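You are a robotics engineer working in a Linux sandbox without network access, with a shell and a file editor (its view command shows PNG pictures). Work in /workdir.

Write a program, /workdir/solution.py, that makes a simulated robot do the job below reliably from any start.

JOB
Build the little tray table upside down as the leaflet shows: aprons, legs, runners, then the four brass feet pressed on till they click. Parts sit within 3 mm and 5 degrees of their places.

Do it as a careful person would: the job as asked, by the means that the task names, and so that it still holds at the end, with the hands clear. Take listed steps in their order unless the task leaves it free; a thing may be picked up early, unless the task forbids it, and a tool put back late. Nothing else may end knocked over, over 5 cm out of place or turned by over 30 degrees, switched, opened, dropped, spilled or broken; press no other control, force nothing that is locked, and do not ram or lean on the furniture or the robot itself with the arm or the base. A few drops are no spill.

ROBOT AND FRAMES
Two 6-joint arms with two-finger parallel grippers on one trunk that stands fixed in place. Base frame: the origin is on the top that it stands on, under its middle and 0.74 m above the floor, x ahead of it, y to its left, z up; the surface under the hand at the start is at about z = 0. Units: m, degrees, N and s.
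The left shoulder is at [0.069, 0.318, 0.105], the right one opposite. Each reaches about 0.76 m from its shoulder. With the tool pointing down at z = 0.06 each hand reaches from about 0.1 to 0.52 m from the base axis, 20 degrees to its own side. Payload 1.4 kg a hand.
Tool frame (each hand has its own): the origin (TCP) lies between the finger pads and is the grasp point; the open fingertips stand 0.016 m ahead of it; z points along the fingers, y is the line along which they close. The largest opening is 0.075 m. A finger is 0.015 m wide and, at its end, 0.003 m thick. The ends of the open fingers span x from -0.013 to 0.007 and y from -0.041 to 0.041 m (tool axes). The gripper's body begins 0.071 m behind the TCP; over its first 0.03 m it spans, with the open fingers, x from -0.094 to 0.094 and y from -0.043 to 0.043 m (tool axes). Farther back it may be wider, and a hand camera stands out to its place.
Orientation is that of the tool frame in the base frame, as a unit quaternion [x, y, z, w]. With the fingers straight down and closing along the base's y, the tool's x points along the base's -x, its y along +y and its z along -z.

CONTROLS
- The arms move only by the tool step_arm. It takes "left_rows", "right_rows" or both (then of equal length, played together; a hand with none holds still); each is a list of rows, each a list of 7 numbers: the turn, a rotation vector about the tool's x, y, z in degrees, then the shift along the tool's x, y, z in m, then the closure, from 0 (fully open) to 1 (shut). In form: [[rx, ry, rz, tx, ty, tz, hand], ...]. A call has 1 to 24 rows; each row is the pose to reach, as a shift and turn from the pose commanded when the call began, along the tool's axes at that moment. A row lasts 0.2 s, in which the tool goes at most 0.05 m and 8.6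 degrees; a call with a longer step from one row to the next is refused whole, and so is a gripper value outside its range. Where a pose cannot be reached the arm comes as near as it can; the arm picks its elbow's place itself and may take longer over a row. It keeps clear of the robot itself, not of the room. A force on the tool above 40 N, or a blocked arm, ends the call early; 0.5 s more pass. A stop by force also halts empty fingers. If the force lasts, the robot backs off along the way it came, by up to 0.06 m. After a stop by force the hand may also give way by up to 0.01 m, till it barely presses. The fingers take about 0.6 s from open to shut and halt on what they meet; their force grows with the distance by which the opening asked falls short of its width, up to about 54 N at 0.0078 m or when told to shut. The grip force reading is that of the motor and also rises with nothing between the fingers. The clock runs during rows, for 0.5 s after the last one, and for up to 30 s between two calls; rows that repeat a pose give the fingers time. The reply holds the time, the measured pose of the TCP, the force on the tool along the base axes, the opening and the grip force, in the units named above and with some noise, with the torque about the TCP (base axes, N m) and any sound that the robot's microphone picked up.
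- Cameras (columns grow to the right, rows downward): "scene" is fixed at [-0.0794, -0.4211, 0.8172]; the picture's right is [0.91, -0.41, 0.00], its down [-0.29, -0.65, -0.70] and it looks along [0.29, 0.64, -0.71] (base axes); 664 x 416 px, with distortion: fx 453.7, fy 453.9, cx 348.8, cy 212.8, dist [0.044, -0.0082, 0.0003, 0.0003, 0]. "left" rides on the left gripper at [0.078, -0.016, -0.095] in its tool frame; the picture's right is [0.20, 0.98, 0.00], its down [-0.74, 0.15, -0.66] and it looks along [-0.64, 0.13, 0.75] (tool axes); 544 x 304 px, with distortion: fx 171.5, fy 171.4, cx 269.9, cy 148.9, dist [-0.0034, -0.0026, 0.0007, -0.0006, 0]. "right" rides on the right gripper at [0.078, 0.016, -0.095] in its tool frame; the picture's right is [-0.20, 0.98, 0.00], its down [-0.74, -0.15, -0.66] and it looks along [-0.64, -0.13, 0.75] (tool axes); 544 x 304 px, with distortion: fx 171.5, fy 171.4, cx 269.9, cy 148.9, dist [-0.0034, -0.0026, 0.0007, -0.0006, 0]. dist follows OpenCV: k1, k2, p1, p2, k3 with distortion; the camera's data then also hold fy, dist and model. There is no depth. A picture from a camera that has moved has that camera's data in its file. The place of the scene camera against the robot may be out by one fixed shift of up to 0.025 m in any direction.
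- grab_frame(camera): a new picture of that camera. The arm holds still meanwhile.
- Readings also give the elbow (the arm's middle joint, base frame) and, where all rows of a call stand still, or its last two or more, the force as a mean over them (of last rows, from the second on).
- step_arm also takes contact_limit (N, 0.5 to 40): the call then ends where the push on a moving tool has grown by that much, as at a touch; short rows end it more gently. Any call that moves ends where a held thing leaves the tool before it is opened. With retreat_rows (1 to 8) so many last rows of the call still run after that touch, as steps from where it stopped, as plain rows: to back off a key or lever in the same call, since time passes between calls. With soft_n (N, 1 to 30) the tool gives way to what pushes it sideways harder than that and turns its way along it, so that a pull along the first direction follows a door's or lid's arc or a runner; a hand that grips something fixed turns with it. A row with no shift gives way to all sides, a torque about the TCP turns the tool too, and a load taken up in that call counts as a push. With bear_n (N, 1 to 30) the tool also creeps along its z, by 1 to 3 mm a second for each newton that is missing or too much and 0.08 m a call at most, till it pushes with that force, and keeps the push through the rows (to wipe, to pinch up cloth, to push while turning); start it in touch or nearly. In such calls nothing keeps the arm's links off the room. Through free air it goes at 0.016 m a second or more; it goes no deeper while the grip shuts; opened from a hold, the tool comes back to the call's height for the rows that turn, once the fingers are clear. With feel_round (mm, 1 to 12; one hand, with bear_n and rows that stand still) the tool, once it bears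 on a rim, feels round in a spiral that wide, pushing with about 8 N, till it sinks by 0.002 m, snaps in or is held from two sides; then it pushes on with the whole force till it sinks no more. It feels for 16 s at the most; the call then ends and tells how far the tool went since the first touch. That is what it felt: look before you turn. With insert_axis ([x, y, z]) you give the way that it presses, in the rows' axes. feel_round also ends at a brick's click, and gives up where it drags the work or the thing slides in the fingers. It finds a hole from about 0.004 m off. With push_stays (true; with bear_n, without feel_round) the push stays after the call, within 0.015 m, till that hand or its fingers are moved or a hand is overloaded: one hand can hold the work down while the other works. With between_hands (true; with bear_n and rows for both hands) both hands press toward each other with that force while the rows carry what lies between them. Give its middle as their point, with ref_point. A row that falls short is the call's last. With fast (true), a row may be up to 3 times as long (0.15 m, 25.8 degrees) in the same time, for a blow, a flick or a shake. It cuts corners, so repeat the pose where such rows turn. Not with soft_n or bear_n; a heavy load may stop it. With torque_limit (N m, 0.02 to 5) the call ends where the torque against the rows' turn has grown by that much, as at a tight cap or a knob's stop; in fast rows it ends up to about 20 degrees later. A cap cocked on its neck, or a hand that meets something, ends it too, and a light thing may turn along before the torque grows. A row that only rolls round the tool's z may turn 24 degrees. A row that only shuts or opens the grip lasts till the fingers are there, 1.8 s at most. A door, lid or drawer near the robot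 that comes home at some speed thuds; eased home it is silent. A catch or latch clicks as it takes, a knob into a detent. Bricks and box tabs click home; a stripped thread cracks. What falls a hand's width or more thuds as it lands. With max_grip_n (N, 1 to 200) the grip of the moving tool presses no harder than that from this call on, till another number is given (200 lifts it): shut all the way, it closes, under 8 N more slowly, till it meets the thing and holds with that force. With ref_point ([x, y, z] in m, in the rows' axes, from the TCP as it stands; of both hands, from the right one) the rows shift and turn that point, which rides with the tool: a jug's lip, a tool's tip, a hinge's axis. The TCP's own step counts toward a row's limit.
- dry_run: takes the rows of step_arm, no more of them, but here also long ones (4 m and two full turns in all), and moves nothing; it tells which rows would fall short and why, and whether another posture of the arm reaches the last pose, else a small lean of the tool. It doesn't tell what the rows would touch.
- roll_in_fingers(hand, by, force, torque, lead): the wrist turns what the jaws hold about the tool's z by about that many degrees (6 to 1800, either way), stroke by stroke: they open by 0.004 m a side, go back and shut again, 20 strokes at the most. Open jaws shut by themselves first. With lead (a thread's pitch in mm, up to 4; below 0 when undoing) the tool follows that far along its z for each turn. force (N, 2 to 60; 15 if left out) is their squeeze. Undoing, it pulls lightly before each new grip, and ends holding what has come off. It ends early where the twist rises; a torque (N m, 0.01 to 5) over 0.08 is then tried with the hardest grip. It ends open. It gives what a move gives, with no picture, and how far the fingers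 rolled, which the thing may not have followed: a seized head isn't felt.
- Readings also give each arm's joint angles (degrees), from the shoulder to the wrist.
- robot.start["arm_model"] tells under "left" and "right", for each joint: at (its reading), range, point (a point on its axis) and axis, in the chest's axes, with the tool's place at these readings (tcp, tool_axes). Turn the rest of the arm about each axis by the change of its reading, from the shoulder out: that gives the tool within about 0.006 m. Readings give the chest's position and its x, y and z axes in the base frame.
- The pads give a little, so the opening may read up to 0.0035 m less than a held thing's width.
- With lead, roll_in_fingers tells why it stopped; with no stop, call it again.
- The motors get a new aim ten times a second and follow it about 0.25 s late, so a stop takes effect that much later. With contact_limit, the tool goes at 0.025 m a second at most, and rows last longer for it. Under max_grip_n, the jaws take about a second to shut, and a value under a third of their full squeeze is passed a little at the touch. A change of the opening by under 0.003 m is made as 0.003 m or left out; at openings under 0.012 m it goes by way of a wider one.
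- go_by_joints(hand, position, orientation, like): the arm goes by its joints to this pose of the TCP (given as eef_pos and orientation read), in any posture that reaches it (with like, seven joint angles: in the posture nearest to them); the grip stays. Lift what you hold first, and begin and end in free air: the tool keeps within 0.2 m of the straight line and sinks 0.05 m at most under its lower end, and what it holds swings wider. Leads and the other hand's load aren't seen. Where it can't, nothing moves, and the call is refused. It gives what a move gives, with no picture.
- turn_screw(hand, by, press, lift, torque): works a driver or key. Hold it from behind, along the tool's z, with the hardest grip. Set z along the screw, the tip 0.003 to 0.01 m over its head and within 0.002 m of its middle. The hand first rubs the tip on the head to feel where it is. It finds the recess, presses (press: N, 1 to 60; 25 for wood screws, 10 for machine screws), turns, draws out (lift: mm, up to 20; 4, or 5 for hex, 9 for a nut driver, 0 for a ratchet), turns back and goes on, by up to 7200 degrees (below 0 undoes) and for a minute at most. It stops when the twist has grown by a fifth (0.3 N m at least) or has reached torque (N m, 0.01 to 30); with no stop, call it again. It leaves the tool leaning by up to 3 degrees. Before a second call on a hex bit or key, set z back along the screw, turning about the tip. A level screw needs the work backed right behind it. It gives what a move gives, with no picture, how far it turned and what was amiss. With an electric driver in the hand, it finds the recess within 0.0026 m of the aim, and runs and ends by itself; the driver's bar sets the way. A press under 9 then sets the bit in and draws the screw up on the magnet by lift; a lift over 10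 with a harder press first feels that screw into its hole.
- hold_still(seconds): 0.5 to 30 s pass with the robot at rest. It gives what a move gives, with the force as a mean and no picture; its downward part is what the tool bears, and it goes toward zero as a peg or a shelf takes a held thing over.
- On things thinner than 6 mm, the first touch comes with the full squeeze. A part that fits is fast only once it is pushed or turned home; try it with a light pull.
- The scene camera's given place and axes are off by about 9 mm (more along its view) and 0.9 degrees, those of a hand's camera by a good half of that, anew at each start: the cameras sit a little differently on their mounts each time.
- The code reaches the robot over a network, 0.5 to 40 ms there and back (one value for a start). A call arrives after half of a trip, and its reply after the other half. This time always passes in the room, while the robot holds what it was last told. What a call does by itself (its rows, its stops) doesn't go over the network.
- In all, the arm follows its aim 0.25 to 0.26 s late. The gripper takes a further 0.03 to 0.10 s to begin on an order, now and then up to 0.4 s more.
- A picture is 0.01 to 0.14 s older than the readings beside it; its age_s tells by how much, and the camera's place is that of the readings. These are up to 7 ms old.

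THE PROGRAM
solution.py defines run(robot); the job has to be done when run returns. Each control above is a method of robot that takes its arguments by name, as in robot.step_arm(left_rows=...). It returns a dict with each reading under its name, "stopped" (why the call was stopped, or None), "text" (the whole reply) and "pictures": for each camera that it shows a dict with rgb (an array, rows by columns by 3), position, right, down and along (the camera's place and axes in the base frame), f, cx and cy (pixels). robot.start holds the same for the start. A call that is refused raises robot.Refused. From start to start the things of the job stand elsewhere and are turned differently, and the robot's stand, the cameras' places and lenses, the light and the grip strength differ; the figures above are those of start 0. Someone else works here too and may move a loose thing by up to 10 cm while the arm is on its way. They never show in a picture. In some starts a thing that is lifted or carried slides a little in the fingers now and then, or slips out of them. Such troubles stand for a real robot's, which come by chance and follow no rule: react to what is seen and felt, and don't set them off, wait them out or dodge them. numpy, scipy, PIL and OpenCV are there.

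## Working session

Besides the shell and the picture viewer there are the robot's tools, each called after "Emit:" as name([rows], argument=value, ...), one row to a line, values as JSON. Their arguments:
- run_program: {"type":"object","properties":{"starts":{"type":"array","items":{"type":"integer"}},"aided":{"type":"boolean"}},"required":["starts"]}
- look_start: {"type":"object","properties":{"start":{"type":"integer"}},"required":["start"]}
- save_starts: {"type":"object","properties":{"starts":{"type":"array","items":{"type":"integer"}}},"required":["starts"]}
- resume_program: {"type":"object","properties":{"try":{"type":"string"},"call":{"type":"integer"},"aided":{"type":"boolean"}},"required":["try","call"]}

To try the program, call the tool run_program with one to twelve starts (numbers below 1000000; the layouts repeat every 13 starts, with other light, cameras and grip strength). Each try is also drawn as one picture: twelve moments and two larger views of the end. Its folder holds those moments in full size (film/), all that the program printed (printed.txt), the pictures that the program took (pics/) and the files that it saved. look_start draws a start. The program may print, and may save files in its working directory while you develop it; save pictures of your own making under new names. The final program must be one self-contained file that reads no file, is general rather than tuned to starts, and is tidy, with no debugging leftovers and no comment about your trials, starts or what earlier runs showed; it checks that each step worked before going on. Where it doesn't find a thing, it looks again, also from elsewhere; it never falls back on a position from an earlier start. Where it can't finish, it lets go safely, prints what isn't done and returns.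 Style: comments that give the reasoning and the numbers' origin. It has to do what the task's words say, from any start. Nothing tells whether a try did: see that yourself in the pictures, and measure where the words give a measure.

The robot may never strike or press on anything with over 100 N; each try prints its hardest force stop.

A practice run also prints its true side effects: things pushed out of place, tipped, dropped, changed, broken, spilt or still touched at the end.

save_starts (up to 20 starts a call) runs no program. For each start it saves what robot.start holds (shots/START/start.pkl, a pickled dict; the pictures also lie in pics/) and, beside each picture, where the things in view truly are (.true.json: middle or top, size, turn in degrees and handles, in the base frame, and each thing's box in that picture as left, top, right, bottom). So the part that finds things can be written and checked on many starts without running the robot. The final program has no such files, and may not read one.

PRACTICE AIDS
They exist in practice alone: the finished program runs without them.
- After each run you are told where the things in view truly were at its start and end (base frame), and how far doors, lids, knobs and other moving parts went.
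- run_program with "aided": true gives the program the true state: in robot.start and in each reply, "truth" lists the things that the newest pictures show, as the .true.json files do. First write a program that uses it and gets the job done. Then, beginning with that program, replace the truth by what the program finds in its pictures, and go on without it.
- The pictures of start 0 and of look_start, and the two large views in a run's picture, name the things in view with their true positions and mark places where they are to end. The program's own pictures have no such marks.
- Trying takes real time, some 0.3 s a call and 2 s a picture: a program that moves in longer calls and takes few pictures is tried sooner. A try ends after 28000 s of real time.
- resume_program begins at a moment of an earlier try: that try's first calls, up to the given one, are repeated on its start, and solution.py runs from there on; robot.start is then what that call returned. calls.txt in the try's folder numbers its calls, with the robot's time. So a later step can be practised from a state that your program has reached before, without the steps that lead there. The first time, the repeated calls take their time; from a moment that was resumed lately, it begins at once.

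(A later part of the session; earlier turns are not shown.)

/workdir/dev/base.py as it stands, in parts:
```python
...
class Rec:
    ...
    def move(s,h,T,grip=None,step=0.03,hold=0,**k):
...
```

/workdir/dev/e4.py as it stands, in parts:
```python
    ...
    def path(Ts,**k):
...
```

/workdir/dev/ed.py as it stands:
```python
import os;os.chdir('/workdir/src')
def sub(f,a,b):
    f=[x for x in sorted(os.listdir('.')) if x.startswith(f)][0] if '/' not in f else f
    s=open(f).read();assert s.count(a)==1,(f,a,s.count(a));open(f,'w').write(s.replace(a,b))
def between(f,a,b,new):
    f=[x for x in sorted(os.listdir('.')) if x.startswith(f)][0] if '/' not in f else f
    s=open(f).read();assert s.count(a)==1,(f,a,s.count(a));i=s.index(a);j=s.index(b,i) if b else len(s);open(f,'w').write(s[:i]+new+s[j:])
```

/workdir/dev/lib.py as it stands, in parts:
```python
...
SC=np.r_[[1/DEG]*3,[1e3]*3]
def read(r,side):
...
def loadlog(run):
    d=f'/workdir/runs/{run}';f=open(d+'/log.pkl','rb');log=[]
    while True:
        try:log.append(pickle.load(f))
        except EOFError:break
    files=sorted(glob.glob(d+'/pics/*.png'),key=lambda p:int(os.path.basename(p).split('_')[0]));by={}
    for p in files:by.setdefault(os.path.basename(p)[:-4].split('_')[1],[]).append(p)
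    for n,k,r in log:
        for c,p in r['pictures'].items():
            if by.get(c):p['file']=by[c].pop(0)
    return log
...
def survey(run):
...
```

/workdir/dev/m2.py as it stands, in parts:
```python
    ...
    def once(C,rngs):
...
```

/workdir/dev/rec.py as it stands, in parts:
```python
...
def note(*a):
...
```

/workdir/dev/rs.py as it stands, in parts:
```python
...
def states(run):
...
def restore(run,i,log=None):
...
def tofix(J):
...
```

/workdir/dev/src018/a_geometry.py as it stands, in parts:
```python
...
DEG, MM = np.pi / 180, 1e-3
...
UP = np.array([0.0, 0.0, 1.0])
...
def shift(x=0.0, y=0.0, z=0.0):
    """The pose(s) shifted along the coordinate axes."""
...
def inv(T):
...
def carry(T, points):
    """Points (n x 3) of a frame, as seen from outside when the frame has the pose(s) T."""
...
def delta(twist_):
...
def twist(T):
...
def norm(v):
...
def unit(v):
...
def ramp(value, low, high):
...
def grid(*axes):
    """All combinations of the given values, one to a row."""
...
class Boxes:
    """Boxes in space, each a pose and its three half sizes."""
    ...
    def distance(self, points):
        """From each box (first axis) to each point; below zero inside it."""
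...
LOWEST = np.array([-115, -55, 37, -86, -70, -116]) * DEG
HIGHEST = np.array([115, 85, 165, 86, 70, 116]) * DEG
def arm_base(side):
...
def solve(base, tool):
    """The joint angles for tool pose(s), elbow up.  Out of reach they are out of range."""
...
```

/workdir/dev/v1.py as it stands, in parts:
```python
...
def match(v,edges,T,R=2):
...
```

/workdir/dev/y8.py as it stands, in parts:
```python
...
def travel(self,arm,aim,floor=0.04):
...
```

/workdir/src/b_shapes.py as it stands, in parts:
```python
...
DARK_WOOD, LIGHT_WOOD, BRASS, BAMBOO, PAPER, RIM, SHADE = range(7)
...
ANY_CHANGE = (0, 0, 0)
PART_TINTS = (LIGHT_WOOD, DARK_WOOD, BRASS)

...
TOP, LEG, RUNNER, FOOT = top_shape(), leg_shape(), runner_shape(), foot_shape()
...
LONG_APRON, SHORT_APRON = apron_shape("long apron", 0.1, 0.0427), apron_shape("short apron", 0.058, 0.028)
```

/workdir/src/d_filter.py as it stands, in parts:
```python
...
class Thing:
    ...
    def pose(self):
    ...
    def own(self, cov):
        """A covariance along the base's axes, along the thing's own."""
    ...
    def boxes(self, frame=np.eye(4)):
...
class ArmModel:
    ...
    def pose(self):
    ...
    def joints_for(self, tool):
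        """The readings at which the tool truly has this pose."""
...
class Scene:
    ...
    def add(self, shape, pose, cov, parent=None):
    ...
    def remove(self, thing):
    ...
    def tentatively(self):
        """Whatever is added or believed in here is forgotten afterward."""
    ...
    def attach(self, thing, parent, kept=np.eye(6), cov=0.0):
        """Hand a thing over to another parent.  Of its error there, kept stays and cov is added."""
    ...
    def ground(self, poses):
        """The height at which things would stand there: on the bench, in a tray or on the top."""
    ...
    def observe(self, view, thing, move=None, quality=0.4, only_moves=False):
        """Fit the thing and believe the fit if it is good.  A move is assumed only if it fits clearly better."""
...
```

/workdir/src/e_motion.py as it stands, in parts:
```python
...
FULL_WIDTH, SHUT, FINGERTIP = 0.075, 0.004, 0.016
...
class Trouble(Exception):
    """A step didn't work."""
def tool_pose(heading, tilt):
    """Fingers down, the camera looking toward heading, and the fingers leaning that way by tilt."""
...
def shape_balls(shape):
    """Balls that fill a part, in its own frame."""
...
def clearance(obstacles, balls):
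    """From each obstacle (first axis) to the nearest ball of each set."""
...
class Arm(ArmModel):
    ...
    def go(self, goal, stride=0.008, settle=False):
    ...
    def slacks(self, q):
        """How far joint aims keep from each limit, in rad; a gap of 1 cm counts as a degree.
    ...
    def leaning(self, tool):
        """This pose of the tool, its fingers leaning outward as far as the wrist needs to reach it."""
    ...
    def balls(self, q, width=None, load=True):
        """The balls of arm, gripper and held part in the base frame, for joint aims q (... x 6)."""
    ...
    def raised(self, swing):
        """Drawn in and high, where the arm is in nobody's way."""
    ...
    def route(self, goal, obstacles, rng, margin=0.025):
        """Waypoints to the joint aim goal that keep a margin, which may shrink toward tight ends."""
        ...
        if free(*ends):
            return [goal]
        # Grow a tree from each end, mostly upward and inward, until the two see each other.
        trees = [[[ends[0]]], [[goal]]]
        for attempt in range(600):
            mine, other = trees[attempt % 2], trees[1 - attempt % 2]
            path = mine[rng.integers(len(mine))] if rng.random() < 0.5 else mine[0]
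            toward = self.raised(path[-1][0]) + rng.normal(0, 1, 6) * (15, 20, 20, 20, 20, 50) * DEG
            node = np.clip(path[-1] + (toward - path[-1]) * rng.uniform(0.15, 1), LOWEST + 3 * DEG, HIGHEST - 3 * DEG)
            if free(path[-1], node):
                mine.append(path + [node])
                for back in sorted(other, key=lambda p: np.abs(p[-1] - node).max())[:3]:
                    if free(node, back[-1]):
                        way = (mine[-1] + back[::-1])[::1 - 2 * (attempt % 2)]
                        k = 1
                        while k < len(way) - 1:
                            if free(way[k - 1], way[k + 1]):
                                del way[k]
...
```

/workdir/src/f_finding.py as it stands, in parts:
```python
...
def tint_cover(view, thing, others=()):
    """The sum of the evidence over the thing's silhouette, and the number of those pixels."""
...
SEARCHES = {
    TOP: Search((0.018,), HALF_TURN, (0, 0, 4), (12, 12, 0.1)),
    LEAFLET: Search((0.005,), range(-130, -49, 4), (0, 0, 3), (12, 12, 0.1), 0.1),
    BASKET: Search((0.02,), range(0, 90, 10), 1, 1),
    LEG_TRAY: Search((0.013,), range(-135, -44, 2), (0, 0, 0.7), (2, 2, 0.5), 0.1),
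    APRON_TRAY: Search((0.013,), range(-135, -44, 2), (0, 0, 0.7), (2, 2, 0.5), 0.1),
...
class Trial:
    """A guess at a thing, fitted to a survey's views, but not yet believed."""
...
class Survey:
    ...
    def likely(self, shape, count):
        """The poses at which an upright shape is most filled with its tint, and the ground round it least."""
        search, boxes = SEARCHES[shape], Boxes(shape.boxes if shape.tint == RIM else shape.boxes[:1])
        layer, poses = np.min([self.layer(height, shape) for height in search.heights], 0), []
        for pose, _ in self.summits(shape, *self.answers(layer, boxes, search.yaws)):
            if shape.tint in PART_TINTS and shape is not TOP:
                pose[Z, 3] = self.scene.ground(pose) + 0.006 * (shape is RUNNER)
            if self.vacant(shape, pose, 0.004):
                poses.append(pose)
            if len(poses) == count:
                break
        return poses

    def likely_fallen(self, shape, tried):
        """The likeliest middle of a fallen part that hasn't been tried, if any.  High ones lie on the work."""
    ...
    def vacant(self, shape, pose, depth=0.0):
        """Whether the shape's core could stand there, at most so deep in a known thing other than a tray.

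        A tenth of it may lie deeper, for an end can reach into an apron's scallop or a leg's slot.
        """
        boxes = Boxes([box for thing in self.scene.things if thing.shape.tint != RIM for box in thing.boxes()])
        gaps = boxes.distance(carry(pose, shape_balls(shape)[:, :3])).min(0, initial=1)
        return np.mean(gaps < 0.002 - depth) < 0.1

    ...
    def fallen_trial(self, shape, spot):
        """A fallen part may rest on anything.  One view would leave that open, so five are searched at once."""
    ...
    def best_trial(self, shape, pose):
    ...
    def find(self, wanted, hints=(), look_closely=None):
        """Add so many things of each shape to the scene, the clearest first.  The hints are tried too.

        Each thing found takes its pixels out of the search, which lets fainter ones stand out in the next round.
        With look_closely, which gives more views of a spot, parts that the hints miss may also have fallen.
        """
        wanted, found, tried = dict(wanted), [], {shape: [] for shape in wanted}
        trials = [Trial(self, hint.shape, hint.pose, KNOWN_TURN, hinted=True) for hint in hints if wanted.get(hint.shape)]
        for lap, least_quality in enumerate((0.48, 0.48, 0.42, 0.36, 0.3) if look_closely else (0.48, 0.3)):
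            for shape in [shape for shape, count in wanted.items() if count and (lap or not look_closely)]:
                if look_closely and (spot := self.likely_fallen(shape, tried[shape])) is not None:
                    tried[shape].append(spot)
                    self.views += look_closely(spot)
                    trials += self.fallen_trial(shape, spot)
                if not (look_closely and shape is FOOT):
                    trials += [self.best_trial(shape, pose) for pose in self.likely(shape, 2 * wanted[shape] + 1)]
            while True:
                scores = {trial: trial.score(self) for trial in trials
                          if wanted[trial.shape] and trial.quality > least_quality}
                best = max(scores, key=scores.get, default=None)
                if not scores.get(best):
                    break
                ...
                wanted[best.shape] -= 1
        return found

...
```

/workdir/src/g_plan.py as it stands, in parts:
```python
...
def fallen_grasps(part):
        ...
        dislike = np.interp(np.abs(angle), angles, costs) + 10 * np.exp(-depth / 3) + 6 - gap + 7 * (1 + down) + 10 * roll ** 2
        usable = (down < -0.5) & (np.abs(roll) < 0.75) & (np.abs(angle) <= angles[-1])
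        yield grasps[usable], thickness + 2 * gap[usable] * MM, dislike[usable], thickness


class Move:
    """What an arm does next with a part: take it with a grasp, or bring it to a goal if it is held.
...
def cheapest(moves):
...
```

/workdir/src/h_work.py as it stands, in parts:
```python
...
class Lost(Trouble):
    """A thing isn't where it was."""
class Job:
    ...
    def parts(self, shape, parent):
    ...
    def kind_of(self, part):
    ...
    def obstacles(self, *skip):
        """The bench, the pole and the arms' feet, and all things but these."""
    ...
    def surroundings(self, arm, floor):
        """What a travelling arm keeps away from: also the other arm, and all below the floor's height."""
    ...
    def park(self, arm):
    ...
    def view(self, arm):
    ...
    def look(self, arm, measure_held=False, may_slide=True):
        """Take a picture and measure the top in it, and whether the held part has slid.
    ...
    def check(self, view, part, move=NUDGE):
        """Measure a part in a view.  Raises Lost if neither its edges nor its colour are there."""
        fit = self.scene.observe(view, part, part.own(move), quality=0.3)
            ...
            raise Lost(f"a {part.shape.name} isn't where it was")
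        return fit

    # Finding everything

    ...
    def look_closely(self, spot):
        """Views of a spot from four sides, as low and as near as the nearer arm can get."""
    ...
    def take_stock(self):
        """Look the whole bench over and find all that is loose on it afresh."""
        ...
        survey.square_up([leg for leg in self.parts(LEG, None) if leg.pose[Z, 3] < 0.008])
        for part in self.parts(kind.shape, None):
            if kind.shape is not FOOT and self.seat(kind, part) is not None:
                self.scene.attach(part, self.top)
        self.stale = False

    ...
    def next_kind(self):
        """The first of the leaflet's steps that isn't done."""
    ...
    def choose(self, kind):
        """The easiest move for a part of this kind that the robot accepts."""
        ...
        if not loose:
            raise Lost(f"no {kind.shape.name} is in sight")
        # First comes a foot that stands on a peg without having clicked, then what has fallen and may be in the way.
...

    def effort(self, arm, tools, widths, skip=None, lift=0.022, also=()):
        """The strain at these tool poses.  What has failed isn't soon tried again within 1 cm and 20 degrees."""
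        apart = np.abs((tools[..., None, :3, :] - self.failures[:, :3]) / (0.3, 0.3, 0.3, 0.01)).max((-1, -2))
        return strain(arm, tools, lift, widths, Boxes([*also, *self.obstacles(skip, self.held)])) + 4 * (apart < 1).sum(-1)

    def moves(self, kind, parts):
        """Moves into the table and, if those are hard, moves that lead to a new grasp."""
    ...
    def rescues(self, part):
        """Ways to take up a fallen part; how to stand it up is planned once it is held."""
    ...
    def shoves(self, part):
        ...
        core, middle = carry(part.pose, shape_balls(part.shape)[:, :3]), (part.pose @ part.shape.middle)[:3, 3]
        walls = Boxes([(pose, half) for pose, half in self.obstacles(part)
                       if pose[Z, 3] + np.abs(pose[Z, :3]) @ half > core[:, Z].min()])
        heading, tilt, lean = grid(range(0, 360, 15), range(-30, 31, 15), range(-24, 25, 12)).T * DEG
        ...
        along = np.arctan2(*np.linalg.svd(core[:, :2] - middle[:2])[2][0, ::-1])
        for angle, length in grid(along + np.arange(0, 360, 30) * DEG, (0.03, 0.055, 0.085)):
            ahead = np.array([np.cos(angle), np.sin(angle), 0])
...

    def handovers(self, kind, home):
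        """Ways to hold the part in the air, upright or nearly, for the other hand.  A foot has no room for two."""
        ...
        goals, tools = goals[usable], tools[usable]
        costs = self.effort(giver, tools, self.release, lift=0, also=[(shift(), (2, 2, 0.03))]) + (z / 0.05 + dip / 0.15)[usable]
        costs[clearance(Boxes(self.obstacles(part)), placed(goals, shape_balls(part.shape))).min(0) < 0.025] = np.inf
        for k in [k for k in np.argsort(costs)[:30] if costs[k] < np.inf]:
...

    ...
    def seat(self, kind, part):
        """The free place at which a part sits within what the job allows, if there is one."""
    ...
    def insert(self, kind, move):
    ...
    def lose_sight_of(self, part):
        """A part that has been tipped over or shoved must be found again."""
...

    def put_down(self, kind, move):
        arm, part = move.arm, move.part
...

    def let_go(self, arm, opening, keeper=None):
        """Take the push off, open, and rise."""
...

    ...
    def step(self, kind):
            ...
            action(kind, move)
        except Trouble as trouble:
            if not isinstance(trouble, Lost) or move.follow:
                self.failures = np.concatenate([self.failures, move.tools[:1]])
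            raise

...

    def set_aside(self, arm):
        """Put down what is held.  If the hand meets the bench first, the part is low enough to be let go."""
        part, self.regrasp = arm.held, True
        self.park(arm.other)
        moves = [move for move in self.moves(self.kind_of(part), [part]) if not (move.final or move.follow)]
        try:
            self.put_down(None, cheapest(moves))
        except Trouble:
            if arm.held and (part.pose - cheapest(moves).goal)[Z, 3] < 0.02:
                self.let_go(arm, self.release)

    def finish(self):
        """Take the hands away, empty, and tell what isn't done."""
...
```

```bash
cd /workdir/dev; W=190 ./S 022_start66 | tail -32; W=190 ./S 022_start62 | grep -B4 -A3 "no free"
```

```text
  83  153.6 found runner [ 192.05 -119.48   11.77] [ 0.04 -0.5   9.99] 0.71 0.79 89.62 False
  83  153.6 MOVE long apron right  [ 407.63 -175.01    3.97] [ 0. 66. 11.] final 1.41 [  0.    -5.     0.    43.39   0.   -28.96] 16.0
 110  227.9 MOVE long apron right  [ 362.28 -171.67    4.6 ] [  0. -66.  11.] final 1.6 [  0.   -10.     0.    44.78   0.   -29.3 ] 16.0
 137  272.2 MOVE short apron right  [ 317.11 -168.89    4.82] [-108.    0.   11.] final 3.4 [  0.     5.     0.    -1.39   0.   -28.96] 16.0
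 161  309.1 MOVE short apron left  [ 271.94 -165.73    4.91] [108.   0.  11.] final 4.39 [ 31.26   0.   177.27  -5.47  -0.   -29.59] 16.0
 191  363.7 MOVE leg left  [370.96 339.61   5.12] [ 82. -66.  11.] final 0.06 [   7.85    0.   -179.83   -0.      0.    -73.5 ] 30.0
 219  412.5 MOVE leg left  [371.16 410.13   5.19] [82. 66. 11.] final 0.16 [   7.85    0.   -179.83   -0.      0.    -73.5 ] 30.0
 245  458.8 MOVE leg left  [371.24 479.82   4.94] [-82.  66.  11.] final 0.3 [  0.    0.  165.   -0.    0.  -73.5] 30.0
 257  480.4 DROPPED leg 8 32 [166.97 514.14  85.39]
 258  481.3 SETBACK slipped (injected)
 339  648.3 fallen leg [218. 458.  26.] 69/0.54 67/0.52 54/0.42 30/0.24 29/0.24 29/0.23 37/0.30 30/0.25
 339  648.3 found leg [245.86 503.01  28.62] [ 9.89  0.22 -1.47] 0.54 0.75 68.9 False
 339  648.3 TRUTH forked leg [0.219, 0.455, 0.02] 99 err [ 1. -1.  0.] tilt 98 
 339  648.3 MOVE leg left  [246.06 503.02  28.5 ]   19.02 [  0.  90.  -0. -11.   0. -20.] 34.0
 350  694.8 MOVE leg left held [246.56 503.6   64.36] [300. 100. 100.] hand over 8.75 [  0.38  90.05  -0.04 -11.79  -0.21 -19.94] 0.0
 350  694.8 SETBACK no free way
 351  713.1 MOVE leg left held [246.27 503.84 112.21] [300. 100. 100.] hand over 12.76 [  0.38  90.05  -0.04 -11.79  -0.21 -19.94] 0.0
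 351  713.1 SETBACK no free way
 352  731.2 MOVE leg left held [246.05 503.69 162.42] [300. 100. 100.] hand over 16.76 [  0.38  90.05  -0.04 -11.79  -0.21 -19.94] 0.0
 352  731.2 SETBACK no free way
 354  749.9 MOVE leg left held [246.78 503.87 211.55] [300. 100. 100.] hand over 20.76 [  0.38  90.05  -0.04 -11.79  -0.21 -19.94] 0.0
 354  749.9 SETBACK no free way
 354  749.9 MOVE leg left held [246.78 503.87 211.55] [300. 100. 100.] hand over 24.76 [  0.38  90.05  -0.04 -11.79  -0.21 -19.94] 0.0
 354  749.9 SETBACK no free way
 354  749.9 MOVE leg left held [246.78 503.87 211.55] [300. 100. 100.] hand over 28.76 [  0.38  90.05  -0.04 -11.79  -0.21 -19.94] 0.0
 354  749.9 SETBACK no free way
 354  749.9 MOVE leg left held [246.78 503.87 211.55] [300. 100. 100.] hand over 32.76 [  0.38  90.05  -0.04 -11.79  -0.21 -19.94] 0.0
 354  749.9 SETBACK no free way
 354  749.9 MOVE leg left held [246.78 503.87 211.55] [300. 100. 100.] hand over 36.76 [  0.38  90.05  -0.04 -11.79  -0.21 -19.94] 0.0
 354  749.9 SETBACK no free way
 358  787.5 put [-0.09 -0.02  0.15  7.96 -1.07 -1.98]
 359  791.6 put [-0.08  0.03  0.4   0.35 -1.    0.05]
 635 1322.2 found runner [301.81 269.73  11.96] [-0.02 10.    0.02] 0.66 0.72 83.42 False
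 635 1322.2 TRUTH foot runner [0.3, 0.268, 0.012] 90 err [-1. -0. -0.] tilt 90 
 635 1322.2 MOVE runner left  [301.22 269.65  11.93]   14.23 [ 90.   0.  -0. -45.  11.  -6.] 24.0
 646 1369.4 MOVE runner left held [301.72 270.17  48.46] [ 250. -250.  100.] hand over 3.89 [ 90.01  -0.27   0.07 -45.51  10.88  -6.08] 0.0
 663 1413.6 SETBACK no free way
 665 1445.9 MOVE runner right held [ 247.52 -250.09  182.75] [160.  80.   0.]  8.59 [  0.12 -14.95   0.2   19.84  -0.11 -18.87] 36.0
 671 1465.8 put [-0.27 -0.09  0.46 -0.21  0.2   8.15]
 672 1470.0 put [-0.16 -0.19  0.23  0.73  0.33 -0.33]
```

```bash
cd /workdir/dev; cat > t.py <<'E'
from rs import *
run='022_start66';log=loadlog(run)
S=states(run);print([s[0]['n'] for s in S])
J=restore(run,len(S)-1,log);J.surveys=2;J.look_closely=lambda spot:[]
import lib;lib.note=lambda *a:None
J.take_stock()
kind=J.next_kind();m=J.choose(kind);arm=m.arm
print(m.cost,m.part.pose[:3,3])
J.scene.attach(m.part,arm);arm.held=m.part;m.part.local=inv(m.grasp);arm.width=.021;J.release=.034;J.regrasp=True
arm.q=arm.aim=arm.sent=solve(arm_base('left'),read(log[354][2],'left'))
m=J.choose(kind);print(m.cost,m.goal[:3,3],m.follow)
goal=arm.joints_for(m.goal@inv(m.part.local));print((arm.aim/DEG).round(),(goal/DEG).round(),(arm.slacks(goal)/DEG).round(1))
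obs=J.surroundings(arm,.04)
print(np.sort(clearance(obs,arm.balls(goal)))[:5])
for s in range(5):
    t=time.time()
    try:w=arm.route(goal,obs,np.random.default_rng(s));print((np.array(w)/DEG).round())
    except Trouble as e:print(e)
    print(time.time()-t)
pickle.dump((arm.aim,goal),open('/tmp/g.pkl','wb'))
for k in np.linspace(0,1,11):
    q=goal+(arm.raised(goal[0])-goal)*k
    c=clearance(obs,arm.balls(q));print(k.round(1),(c.min()*1e3).round(),c.argmin(),(obs.boxes[c.argmin()][0][:3,3]*1e3).round(),(arm.slacks(q)/DEG).min().round(1),arm.slacks(q).argmin())
E
python3 t.py
```

```text
[11, 259]
19.019639615636834 [0.2454 0.5036 0.0286]
8.772086405336907 [0.3 0.1 0.1] <lib.Move object at 0x7fb9c4a9c050>
[46. -1. 83. 85.  4. 13.] [ -6.   1. 139.  26. -66. 107.] [108.7  55.9 101.9 112.3   4.3 223.4 121.3  84.1  26.1  59.7 135.7   8.6  17.5  40.7  18.3  37.8  24.5  20.6]
[0.0075 0.0119 0.014  0.0169 0.0197]
no free way
13.706515789031982
no free way
15.409283638000488
no free way
15.165101289749146
no free way
15.46415114402771
no free way
15.492543697357178
0.0 8.0 40 [365. 203.  81.] 4.3 4
0.1 -7.0 40 [365. 203.  81.] 10.9 4
0.2 -12.0 41 [365. 203. 118.] 17.5 4
0.3 8.0 41 [365. 203. 118.] 18.3 12
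0.4 29.0 41 [365. 203. 118.] 18.3 12
0.5 43.0 41 [365. 203. 118.] 18.1 12
0.6 47.0 41 [365. 203. 118.] 17.3 12
0.7 42.0 44 [233. 214. 118.] 15.1 12
0.8 18.0 44 [233. 214. 118.] 13.1 12
0.9 28.0 44 [233. 214. 118.] 11.9 12
1.0 51.0 32 [ 58. 299.  54.] 11.8 12
```

```bash
cd /workdir/dev; cat > t2.py <<'E'
exec(open('t.py').read().split("goal=arm.joints_for")[0])
t=time.time()
ms=J.moves(kind,[J.held]);print(time.time()-t)
for m in sorted(ms,key=lambda m:m.cost)[:40]:
    if m.cost<200:
        q=arm.joints_for(m.tools[0]);print(round(m.cost,1),(m.goal[:3,3]*1e3).round(),'tilt',round(np.arccos(m.goal[2,2])/DEG),bool(m.follow),(q/DEG).round(),(clearance(Boxes(J.obstacles(J.held)),arm.balls(q)).min()*1e3).round())
print(sum(bool(m.follow) for m in ms))
E
python3 t2.py
```

```text
[11, 259]
19.019639615636834 [0.2454 0.5036 0.0286]
8.772086405336907 [0.3 0.1 0.1] <lib.Move object at 0x7f3bf0494230>
1.9292874336242676
8.8 [300. 100. 100.] tilt 24 True [ -6.   1. 139.  26. -66. 107.] 8.0
47.1 [158. 120.  14.] tilt 93 False [-56.  -9. 136.  51.   2.  58.] -0.0
1
```

```bash
cd /workdir/dev; cat > t.py <<'E'
import glob,re
rows=[]
for f in sorted(glob.glob('../runs/0[12][0-9]_*/log.txt')):
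    L=[l for l in open(f) if not l.startswith('      ')]
    for i,l in enumerate(L):
        m=re.match(r'\s*(\d+)\s+[\d.]+ check (.*?) (\d+) ([\d.]+) (True|False) ([\d.]+) ([\d.]+)',l)
        if m:
            n,name,p,q,g,s,a=m.groups();q,s,a=float(q),float(s),float(a);ls=.08 if name=='foot' else .35
            e=s/ls+(g=='True')*q/.5
            if a>60 and (e<1.9 or not(s>=ls or g=='True' and q>.5)):print(f.split('/')[2],n,name,p,q,g,s,a,'e %.2f'%e,'LOST' if 'SETBACK' in L[i+1] else '')
E
python3 t.py
```

```text
014_start22 407 foot 45 0.0012701511848978487 False 0.0 378.0 e 0.00 LOST
015_start27 654 foot 44 0.02 False 0.0 673.0 e 0.00 LOST
015_start28 393 foot 42 0.0 False 0.0 576.0 e 0.00 LOST
015_start29 425 foot 45 0.02 False 0.0 576.0 e 0.00 LOST
015_start30 705 foot 42 0.01 False 0.0 418.0 e 0.00 LOST
015_start32 164 short apron 122 0.27 False 0.59 1413.0 e 1.69 
015_start34 332 runner 188 0.0 False 0.11 5142.0 e 0.31 LOST
016_start44 323 runner 125 0.03 False 0.29 3407.0 e 0.83 LOST
016_start44 512 foot 44 0.0 False 0.0 554.0 e 0.00 LOST
019_start54 674 foot 45 0.01 False 0.0 570.0 e 0.00 LOST
020_start54 894 foot 44 0.01 False 0.0 542.0 e 0.00 LOST
021_start57 340 runner 158 0.17 False 0.21 3429.0 e 0.60 LOST
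021_start60 417 foot 44 0.01 False 0.0 566.0 e 0.00 LOST
022_start69 255 long apron 85 0.37 True 0.34 1051.0 e 1.71 LOST
022_start69 335 long apron 87 0.35 True 0.33 1089.0 e 1.64 LOST
022_start69 415 long apron 87 0.36 True 0.34 1080.0 e 1.69 LOST
022_start69 495 long apron 87 0.34 True 0.33 1107.0 e 1.62 LOST
022_start69 575 long apron 89 0.36 True 0.34 1111.0 e 1.69 LOST
022_start69 655 long apron 86 0.34 True 0.33 1073.0 e 1.62 LOST
022_start69 735 long apron 91 0.34 True 0.33 1141.0 e 1.62 LOST
022_start69 815 long apron 89 0.36 True 0.34 1128.0 e 1.69 LOST
```

```bash
cd /workdir/dev; W=190 ./S 022_start63 | sed -n 18,50p; python3 rs.py short 022_start63:1 022_start63:2
```

```text
 388  924.3 fallen short apron [358. 364.  11.] 0/0.14 0/0.00 0/0.00 0/0.00 0/0.13 0/0.00 0/0.00 0/0.00
 399  971.9 fallen short apron [214. 364.  11.] 0/0.16 0/0.00 0/0.00 0/0.00 0/0.00 0/0.00 0/0.00 0/0.00
 410 1019.5 fallen short apron [288. 334.  50.] 0/0.29 0/0.34 0/0.30 0/0.37 0/0.10 0/0.19 0/0.07 0/0.25
 420 1065.5 fallen leg [  12. -730.   26.] 0/0.09 0/0.00 0/0.00 0/0.00 0/0.00 0/0.00 0/0.00 0/0.00
 431 1116.9 fallen leg [378. 380.  26.] 83/0.56 83/0.56 83/0.56 83/0.56 83/0.56 83/0.56 64/0.43 64/0.43
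 431 1116.9 found leg [380.14 432.37  21.32] [ 9.98 -0.07  0.66] 0.56 0.73 83.46 False
 431 1116.9 TRUTH forked leg [0.376, 0.38, 0.026] 86 err [-0. -1. -1.] tilt 86 
 431 1116.9 TRUTH short apron [0.283, 0.368, 0.012] 127 err [  12. -246.   15.] tilt 0 MISSED
 431 1116.9 SETBACK no short apron is in sight
 512 1310.2 fallen short apron [288. 362.  11.] 0/0.51 0/0.51 0/0.51 0/0.51 0/0.51 0/0.22 0/0.21 0/0.23
 523 1358.3 fallen short apron [216. 364.  11.] 10/0.14 0/0.00 0/0.00 0/0.00 0/0.00 0/0.00 0/0.00 0/0.00
 534 1406.1 fallen short apron [360. 364.  11.] 0/0.00 5/0.05 0/0.07 0/0.07 0/0.00 0/0.00 0/0.00 0/0.00
 547 1463.1 fallen short apron [  14. -862.   26.] 0/0.05 0/0.05 0/0.00 0/0.00 0/0.00 0/0.00 0/0.09 0/0.00
 547 1463.1 TRUTH forked leg [0.376, 0.38, 0.026] 86 err [-0. -1. -0.] tilt 86 
 547 1463.1 TRUTH short apron [0.283, 0.368, 0.012] 127 err [  12. -246.   15.] tilt 0 MISSED
 547 1463.1 SETBACK no short apron is in sight
 628 1662.6 fallen short apron [286. 364.  11.] 0/0.52 0/0.52 0/0.52 0/0.52 0/0.52 0/0.23 0/0.18 0/0.24
 639 1711.6 fallen short apron [214. 366.  11.] 0/0.15 0/0.00 0/0.00 0/0.00 0/0.00 0/0.07 0/0.00 0/0.00
 650 1759.2 fallen short apron [358. 364.  11.] 0/0.14 0/0.00 0/0.00 0/0.00 0/0.05 0/0.00 0/0.00 0/0.00
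 660 1805.3 fallen short apron [  96. -862.   11.] 0/0.00 0/0.00 0/0.00 0/0.00 0/0.00 0/0.00 0/0.00 0/0.00
 660 1805.3 TRUTH forked leg [0.376, 0.38, 0.026] 86 err [-0. -1. -0.] tilt 86 
 660 1805.3 TRUTH short apron [0.283, 0.368, 0.012] 127 err [  12. -246.   15.] tilt 0 MISSED
 660 1805.3 SETBACK no short apron is in sight
 741 1995.9 fallen short apron [288. 364.  11.] 0/0.50 0/0.50 0/0.50 0/0.50 0/0.50 0/0.50 0/0.50 0/0.49
 752 2044.2 fallen short apron [216. 364.  11.] 0/0.08 0/0.08 0/0.08 0/0.00 0/0.00 0/0.00 0/0.07 0/0.00
 763 2092.0 fallen short apron [358. 364.  11.] 0/0.00 0/0.00 0/0.08 0/0.00 0/0.00 0/0.00 0/0.00 0/0.00
 773 2138.0 fallen short apron [  14. -864.   11.] 0/0.00 0/0.00 0/0.00 0/0.00 0/0.00 0/0.07 0/0.00 0/0.00
 773 2138.0 TRUTH forked leg [0.376, 0.38, 0.026] 86 err [-0. -1. -0.] tilt 86 
 773 2138.0 TRUTH short apron [0.283, 0.368, 0.012] 127 err [  12. -246.   15.] tilt 0 MISSED
 773 2138.0 SETBACK no short apron is in sight
 854 2332.1 fallen short apron [286. 364.  11.] 0/0.51 0/0.51 0/0.50 0/0.51 0/0.50 0/0.49 0/0.14 0/0.15
 865 2379.9 fallen short apron [358. 364.  11.] 0/0.00 0/0.00 0/0.00 0/0.00 0/0.00 0/0.00 0/0.00 4/0.06
 876 2428.9 fallen short apron [214. 366.  11.] 0/0.00 0/0.07 0/0.00 0/0.00 0/0.00 0/0.00 0/0.00 0/0.00
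{'name': 'short apron', 'centre': [0.283, 0.368, 0.012], 'size': [0.116, 0.008, 0.032], 'yaw': 0.0, 'tilt': 127, 'foot_top_z': [-0.001, 0.025]}
{'name': 'short apron', 'centre': [0.283, 0.368, 0.012], 'size': [0.116, 0.008, 0.032], 'yaw': 0.0, 'tilt': 127, 'foot_top_z': [-0.001, 0.025]}
```

View /workdir/pics/a.png

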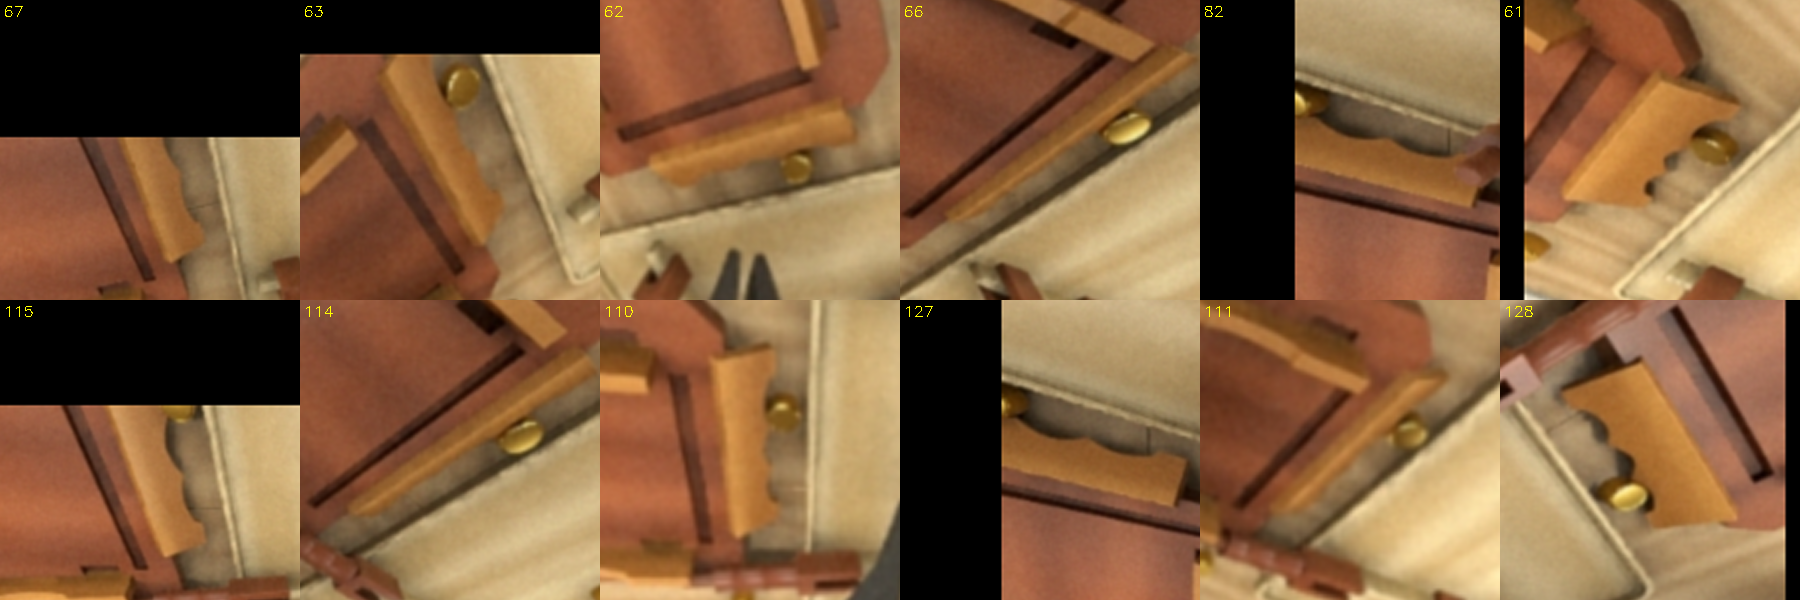

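```bash
cd /workdir/dev; cat > t.py <<'E'
from rs import *
import lib
lib.note=lambda *a:None
J=restore('022_start63',2);J.surveys=2;J.look_closely=lambda spot:[]
_s=Trial.score
def score(self,survey):
    r=_s(self,survey)
    if self.shape is SHORT_APRON and self.quality>.4:
        boxes = Boxes([box for thing in survey.scene.things if thing.shape.tint != RIM for box in thing.boxes()])
        gaps = boxes.distance(carry(self.pose, shape_balls(self.shape)[:, :3])).min(0, initial=1)
        print(round(self.quality,2),round(self.share,2),survey.vacant(self.shape,self.pose),r,((self.pose@self.shape.middle)[:3,3]*1e3).round(),round(np.arccos(self.pose[2,2])/DEG),(np.sort(gaps)[::6]*1e3).round(1))
    return r
Trial.score=score
J.take_stock()
print(inv(tofix(J))@[.283,.368,.012,1])
E
python3 t.py | awk '!s[$0]++' | head -20
```

```text
0.62 0.78 False 0.0 [287. 364.  12.] 126 [ 0.6  0.8  7.9 17.5 17.6]
0.62 0.78 False 0.0 [287. 364.  12.] 126 [ 0.4  0.7  7.9 17.6 17.6]
0.62 0.78 False 0.0 [287. 364.  12.] 126 [ 0.5  0.8  7.9 17.5 17.6]
0.5 0.77 False 0.0 [286. 363.  13.] 124 [ 0.8  1.5  7.3 17.1 17.5]
[0.2867 0.3639 0.012  1.    ]
```

```bash
cd /workdir/dev; cp -r ../src src022; cat > e5.py <<'E'
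import sys;sys.path.insert(0,'/workdir/dev')
from ed import *
# vacant
sub('f_','''        return np.mean(gaps < 0.002 - depth) < 0.1''','''        return np.mean(gaps < -depth) < 0.1''')
sub('f_','''self.vacant(shape, pose, 0.004)''','''self.vacant(shape, pose, 0.002)''')
# order of the search
sub('b_','''PART_TINTS = (LIGHT_WOOD, DARK_WOOD, BRASS)''','''PART_TINTS = (DARK_WOOD, LIGHT_WOOD, BRASS)     # the tall legs are found first, before a hand goes low among them''')
between('f_','''            for shape in [shape for shape, count in wanted.items() if count and (lap or not look_closely)]:''','''            while True:''',
'''            for shape in [shape for shape, count in wanted.items() if count]:
                if look_closely and lap and (spot := self.likely_fallen(shape, tried[shape])) is not None:
                    tried[shape].append(spot)
                    self.views += look_closely(spot)
                    trials += self.fallen_trial(shape, spot)
                # Other parts than legs look much the same upright and fallen, so both must be tried at once.
                if not look_closely or shape is LEG or lap and shape is not FOOT:
                    trials += [self.best_trial(shape, pose) for pose in self.likely(shape, 2 * wanted[shape] + 1)]
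''')
# check
between('h_','''        """Measure a part in a view.  Raises Lost''','''        return fit

    # Finding everything''','''        """Measure a part in a view.  Raises Lost if its edges and its colour together are too faint.

        Their sum, as reckoned here, is over 1.5 where a part is and under 0.9 where it was.
        """
        fit = self.scene.observe(view, part, part.own(move), quality=0.3)
        tint, area = tint_cover(view, part)
        note("check", part.shape.name, fit.points, fit.quality, fit.good, tint / (area + 1), area)
        if area > 60 and tint / area / SEARCHES[part.shape].least_share + 2 * fit.good * fit.quality < 1:
            raise Lost(f"a {part.shape.name} isn't where it was")
''')
# failures
sub('h_','''Boxes([*also, *self.obstacles(skip, self.held)])) + 4 * (apart < 1).sum(-1)''','''Boxes([*also, *self.obstacles(skip, self.held)])) + 4 * (apart < 1).sum(-1) ** 3''')
sub('h_','''        except Trouble as trouble:
            if not isinstance(trouble, Lost) or move.follow:
                self.failures = np.concatenate([self.failures, move.tools[:1]])
''','''        except Trouble:
            self.failures = np.concatenate([self.failures, move.tools[:1]])
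''')
sub('h_','''            raise Lost(f"no {kind.shape.name} is in sight")''','''            self.setbacks += 1      # a search in vain counts double
            raise Lost(f"no {kind.shape.name} is in sight")''')
# route
sub('e_','''            node = np.clip(path[-1] + (toward - path[-1]) * rng.uniform(0.15, 1), LOWEST + 3 * DEG, HIGHEST - 3 * DEG)
''','''            step = (toward - path[-1]) * rng.uniform(0.15, 1)
            if attempt > 40 and rng.random() < 0.5:       # out of a tight spot by any short way
                step = rng.normal(0, 8 * DEG, 6)
            node = np.clip(path[-1] + step, LOWEST + 3 * DEG, HIGHEST - 3 * DEG)
''')
# put down
between('h_','''    def put_down(self, kind, move):''','''    def let_go(''','''    def put_down(self, _, move):
        """A part that has slid in the fingers lands early.  After a setback, 2 cm of that are put up with."""
        arm, part = move.arm, move.part
        self.travel(arm, arm.joints_for(arm.leaning(shift(z=0.04) @ move.goal @ inv(part.local))))
        self.look(arm, may_slide=part.shape is not FOOT)
        for height, stride in ((0.006, 0.005), (-0.003, 0.002)):
            arm.go(shift(z=height) @ move.goal @ inv(part.local), stride, settle=height < 0)
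            note("put", twist(inv(move.goal) @ part.pose) * SC)
            early = (part.pose - move.goal)[Z, 3] - max(height, 0)
            if early > (0.02 if self.setbacks else 0.006):
                raise Trouble("something is in the way on the bench")
        self.let_go(arm, self.release)
        if early > 0.003 or move.goal[Z, Z] < np.cos(2 * DEG):
            self.lose_sight_of(part)

''')
between('h_','''    def set_aside(self, arm):''','''    def finish(''','''    def set_aside(self, arm):
        self.regrasp = True
        self.park(arm.other)
        moves = self.moves(self.kind_of(arm.held), [arm.held])
        self.put_down(None, cheapest(move for move in moves if not (move.final or move.follow)))

''')
# camera on top
sub('g_','''        usable = (down < -0.5)''','''        dislike += 20 * ramp(grasps[:, Z, X], 0.85, 1)      # the wrist hardly turns the camera to the top
        usable = (down < -0.5)''')
E
python3 e5.py; cat > t.py <<'E'
from rs import *
import lib
lib.note=lambda *a:None
J=restore('022_start63',2);J.surveys=2;J.look_closely=lambda spot:[]
J.take_stock()
for t in J.scene.things:print(t.shape.name,(t.pose[:3,3]*1e3).round(),round(np.arccos(t.pose[2,2].clip(-1,1))/DEG),t.parent is J.top)
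kind=J.next_kind();t=time.time();m=J.choose(kind);print(time.time()-t,m.cost,m.arm.side,m.opening,m.goal,twist(inv(tool_pose(0,0))@m.grasp)*SC)
E
python3 t.py
```

```text
top [298. 226.   0.] 0 False
long apron [364. 225.  10.] 0 True
long apron [232. 227.  11.] 0 True
short apron [298. 118.  11.] 0 True
basket [ 312. -352.    0.] 0 False
leaflet [521. 304.   1.] 0 False
apron tray [316. -55.  -1.] 0 False
leg tray [315. 542.  -1.] 0 False
leg [380. 434.  21.] 86 False
runner [168. 475.  11.] 8 False
runner [168. -19.   9.] 9 False
short apron [286. 351.  21.] 126 False
foot [296. 535.   5.] 0 False
foot [264. 382.  -0.] 0 False
foot [277. 667.   5.] 0 False
foot [433. 350.  -1.] 0 False
leg [380. 506.   5.] 0 False
leg [381. 577.   5.] 0 False
leg [381. 647.   5.] 0 False
25.82875418663025 108.05487213536294 left None [[-1.      0.0074  0.0061  0.3165]
 [ 0.0093  0.5899  0.8074  0.3506]
 [ 0.0024  0.8075 -0.5899  0.0211]
 [ 0.      0.      0.      1.    ]] [ 95.396  -94.4002  48.0866 -68.0345  11.5806  -7.5476]
```

```bash
cd /workdir/dev; cat > e6.py <<'E'
import sys;sys.path.insert(0,'/workdir/dev')
from ed import *
between('h_','''        for angle, length in grid(along + np.arange(0, 360, 30) * DEG''','''    def handovers(''','''        # The fingertips go behind the middle or the highest edge, or on top: height, side, gap and cost.
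        low, high = middle[Z] - 0.0015, core[:, Z].max() + 0.002
        for angle, length in grid(along + np.arange(0, 360, 30) * DEG, (0.03, 0.055, 0.085)):
            ahead = np.array([np.cos(angle), np.sin(angle), 0])
            way = shift(*np.outer(ahead, np.linspace(0, length, 7)))
            gaps = walls.distance(carry(way, core)).min((0, 2))
            if gaps.min() < min(gaps[0], 0.012) - 0.07 * length:        # a wall that is met so flatly guides it
                continue
            goal = way[-1] @ part.pose
            with self.scene.tentatively():
                part.local = self.lying(part.shape, goal)
                onward = min([100] + [move.cost for move in self.rescues(part)]) + length / 0.02
            touches = (low, -ahead, 0.01, 0), (high, -ahead, 0.01, 5), (low, UP, 0, 30)
            for arm, (height, side, gap, doubt) in itertools.product(self.arms, touches):
                ray = np.r_[middle[:2], height] + np.outer(np.arange(-0.0015, 0.12, 0.0005), side)
                apart = Boxes(part.boxes()).distance(ray).min(0)
                tools = shift(*ray[apart <= max(gap, apart.min())][-1]) @ slants
                costs = self.effort(arm, way[::3, None] @ tools, SHUT, part).mean(0) + 5 * np.hypot(tilt, lean)
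                costs += self.effort(arm, tools, SHUT) if gap else 0
                yield Move(costs.min() + onward + doubt, arm, part, inv(part.pose) @ tools[costs.argmin()], None, None, goal)

    def lying(self, shape, pose):
        """The pose in which a part comes to lie when it has nothing to lean on."""
        axis, middle = np.abs(pose[Z, :3]).argmax(), pose @ shape.middle
        lean = np.cross(pose[:3, axis], UP) * np.sign(pose[Z, axis])
        spot = shift(*middle[:2, 3], self.scene.ground(middle) + shape.boxes[0][1][axis])
        return spot @ delta(np.r_[unit(lean) * np.arcsin(norm(lean)), 0, 0, 0]) @ shift(*-middle[:3, 3]) @ pose

''')
sub('h_','''        for part in self.parts(kind.shape, None):
            if kind.shape is not FOOT and self.seat(kind, part) is not None:
                self.scene.attach(part, self.top)
        self.stale = False''','''        for kind in self.kinds:
            for part in self.parts(kind.shape, None):
                if kind.shape is not FOOT and self.seat(kind, part) is not None:
                    self.scene.attach(part, self.top)
        self.stale = False''')
# handovers keep their distance
sub('h_','''        costs = self.effort(giver, tools, self.release, lift=0, also=[(shift(), (2, 2, 0.03))]) + (z / 0.05 + dip / 0.15)[usable]
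''','''        wide = [(pose, np.add(half, 0.012)) for pose, half in self.obstacles(part)] + [(shift(), (2, 2, 0.03))]
        costs = self.effort(giver, tools, self.release, lift=0, also=wide) + (z / 0.05 + dip / 0.15)[usable]
''')
E
python3 e6.py; cat > t.py <<'E'
from rs import *
import lib
lib.note=lambda *a:None
J=restore('022_start63',2);J.surveys=2;J.look_closely=lambda spot:[]
J.take_stock()
kind=J.next_kind()
for k in range(2):
    t=time.time();ms=J.moves(kind,J.parts(kind.shape,None));print(time.time()-t)
    for m in sorted(ms,key=lambda m:m.cost)[:6]:print(round(m.cost,1),m.arm.side,m.opening,None if m.goal is None else ((m.goal-m.part.pose)[:3,3]*1e3).round(),((m.tools[0]@shift(z=FINGERTIP))[:3,3]*1e3).round(),m.tools[0][:3,2].round(2))
    if k==0:J.scene.remove([l for l in J.parts(LEG,None) if l.fallen][0])
E
python3 t.py
```

```text
26.787548065185547
22.2 left None [ 73. -43.   0.] [268. 375.  21.] [-0.  0. -1.]
25.1 left None [-42.  74.   0.] [301. 339.  21.] [ 0.  0. -1.]
25.5 left None [ 1. 85.  0.] [286. 339.  21.] [-0.  0. -1.]
26.3 left None [74. 42.  0.] [243. 339.  21.] [-0.  0. -1.]
26.7 left None [-73.  43.   0.] [329. 339.  21.] [-0.  0. -1.]
28.4 left None [ 42. -74.   0.] [280. 375.  21.] [-0.  0. -1.]
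31.893778085708618
22.2 left None [ 73. -43.   0.] [268. 375.  21.] [-0.  0. -1.]
25.0 left None [43. 73.  0.] [272. 339.  21.] [-0.  0. -1.]
25.1 left None [-42.  74.   0.] [301. 339.  21.] [ 0.  0. -1.]
25.5 left None [ 1. 85.  0.] [286. 339.  21.] [-0.  0. -1.]
26.3 left None [74. 42.  0.] [243. 339.  21.] [-0.  0. -1.]
26.7 left None [-73.  43.   0.] [329. 339.  21.] [-0.  0. -1.]
```

```bash
cd /workdir/dev; cat > e7.py <<'E'
import sys;sys.path.insert(0,'/workdir/dev')
from ed import *
between('h_','''            ahead = np.array([np.cos(angle), np.sin(angle), 0])''','''            goal = way[-1] @ part.pose''','''            ahead, steps = np.array([np.cos(angle), np.sin(angle), 0]), np.linspace(0, length, 19)
            way = shift(*np.outer(ahead, steps))
            gaps = walls.distance(carry(way, core)).min(0)
            if (gaps < np.minimum(gaps[0], 0.006) - 0.07 * steps[:, None]).any():   # a wall met so flatly guides it
                continue
''')
sub('h_','way[::3, None] @ tools','way[::9, None] @ tools')
E
python3 e7.py; python3 t.py
```

```text
1.9818599224090576
inf left 0.016 [-178. -351.  -10.] [287. 363.  12.] [ 0.42 -0.74  0.53]
inf right 0.016 [-178. -351.  -10.] [287. 363.  12.] [ 0.42 -0.74  0.53]
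inf left 0.016 [-186. -311.  -21.] [287. 363.  12.] [ 0.42 -0.74  0.53]
inf left 0.016 [-166. -311.  -21.] [287. 363.  12.] [ 0.42 -0.74  0.53]
inf left 0.016 [-146. -271.  -21.] [287. 363.  12.] [ 0.42 -0.74  0.53]
inf left 0.016 [-166. -271.  -21.] [287. 363.  12.] [ 0.42 -0.74  0.53]
1.9465434551239014
inf left 0.016 [-178. -351.  -10.] [287. 363.  12.] [ 0.42 -0.74  0.53]
inf right 0.016 [-178. -351.  -10.] [287. 363.  12.] [ 0.42 -0.74  0.53]
inf left 0.016 [-186. -311.  -21.] [287. 363.  12.] [ 0.42 -0.74  0.53]
inf left 0.016 [-166. -311.  -21.] [287. 363.  12.] [ 0.42 -0.74  0.53]
inf left 0.016 [-146. -271.  -21.] [287. 363.  12.] [ 0.42 -0.74  0.53]
inf left 0.016 [-166. -271.  -21.] [287. 363.  12.] [ 0.42 -0.74  0.53]
```

```bash
cd /workdir/dev; cat > e7.py <<'E'
import sys;sys.path.insert(0,'/workdir/dev')
from ed import *
sub('h_','''        walls = Boxes([(pose, half) for pose, half in self.obstacles(part)
''','''        walls = Boxes([(pose, half) for pose, half in self.obstacles(part, *self.parts(FOOT, None))
''')
E
python3 e7.py; python3 t.py
```

```text
14.913499355316162
34.5 left None [85. -1.  0.] [219. 364.  10.] [-0.  0. -1.]
35.5 left None [85. -1.  0.] [220. 364.  22.] [-0.07 -0.25 -0.97]
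108.1 left None [30. -0.  0.] [219. 364.  10.] [-0.  0. -1.]
109.0 left None [-30.   0.   0.] [354. 363.  10.] [-0.  0. -1.]
109.3 left None [-30.   0.   0.] [354. 363.  22.] [ 0.07 -0.25 -0.97]
109.4 left None [30. -0.  0.] [220. 364.  22.] [-0.07 -0.25 -0.97]
14.821448564529419
34.5 left None [85. -1.  0.] [219. 364.  10.] [-0.  0. -1.]
35.5 left None [85. -1.  0.] [220. 364.  22.] [-0.07 -0.25 -0.97]
59.5 left None [85. -1.  0.] [287. 364.  16.] [ 0.  0. -1.]
106.8 left None [-30.   0.   0.] [354. 363.  10.] [ 0.   -0.21 -0.98]
108.1 left None [30. -0.  0.] [219. 364.  10.] [-0.  0. -1.]
108.1 left None [-55.   1.   0.] [354. 363.  10.] [ 0.   -0.21 -0.98]
```

```bash
cd /workdir/dev; W=150 ./S 022_start63 | sed -n 1,17p; cat > y9.py <<'E'
# practice only: stop after the kind that is due at the beginning
_step=Job.step
def step(self,kind):
    self.first=getattr(self,'first',kind)
    if kind is not self.first or self.setbacks>4:self.setbacks=99;return
    _step(self,kind)
Job.step=step
E
grep -n -A4 -B2 "^27[0-9]\b" ../runs/022_start63/calls.txt | head -20
```

```text
  84  151.0 found runner [169.68 475.23  10.58] [ 1.19 -0.49  9.92] 0.71 0.7 70.94 False
  84  151.0 found runner [168.29 -19.3    9.98] [ 1.02 -1.3   9.86] 0.64 0.67 60.48 False
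  84  151.0 MOVE long apron left  [366.42 -53.23   4.94] [  0. -66.  11.] final 1.44 [  7.85   0.   179.83 -43.39  -0.   -28.96] 16.0
 110  223.3 MOVE long apron left  [411.43 -49.37   4.62] [ 0. 66. 11.] final 1.82 [ 15.69   0.   179.32 -44.78  -0.   -29.3 ] 16.0
 133  257.2 MOVE short apron left  [276.29 -58.49   4.88] [-108.    0.   11.] final 3.18 [  7.85   0.   179.83  -1.39  -0.   -28.96] 16.0
 159  298.7 MOVE short apron left  [321.33 -55.4    4.41] [108.   0.  11.] final 3.95 [  7.85   0.   179.83  -1.39  -0.   -28.96] 16.0
 172  320.1 DROPPED short apron 16 17 [298.71 334.95  44.47]
 174  322.2 SETBACK slipped (injected)
 256  490.8 fallen short apron [288. 362.  11.] 0/0.51 0/0.51 0/0.51 0/0.52 0/0.51 0/0.51 0/0.17 0/0.17
 267  539.2 fallen short apron [216. 364.  11.] 0/0.17 0/0.00 0/0.00 0/0.05 0/0.00 0/0.00 0/0.00 0/0.00
 278  586.8 fallen short apron [358. 364.  11.] 0/0.15 0/0.00 10/0.12 0/0.00 0/0.00 0/0.07 0/0.00 0/0.00
 288  632.9 fallen short apron [  12. -860.   11.] 0/0.00 0/0.00 0/0.06 0/0.00 0/0.00 0/0.00 0/0.00 0/0.00
 299  681.3 fallen leg [ 580. -516.   11.] 0/0.16 0/0.19 0/0.09 5/0.11 4/0.09 0/0.17 0/0.16 7/0.13
 299  681.3 TRUTH forked leg [0.376, 0.38, 0.026] 86 err [-1. 60. 37.] tilt 0 MISSED
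 299  681.3 TRUTH short apron [0.283, 0.368, 0.012] 127 err [  12. -246.   15.] tilt 0 MISSED
 299  681.3 SETBACK no short apron is in sight
 377  876.7 fallen short apron [286. 364.  11.] 0/0.51 0/0.51 0/0.51 0/0.52 0/0.52 0/0.50 0/0.46 0/0.33
268-268 569.9 s step_arm
269-269 574.5 s step_arm
270:270 575.9 s step_arm
271:271 575.9 s grab_frame
272:272 578.5 s step_arm
273:273 578.5 s grab_frame
274:274 581.1 s step_arm
275:275 581.1 s grab_frame
276:276 583.7 s step_arm
277:277 583.7 s grab_frame
278:278 586.8 s step_arm
279:279 617.9 s step_arm
280-280 621.7 s step_arm
281-281 621.7 s grab_frame
282-282 624.3 s step_arm
283-283 624.3 s grab_frame
```

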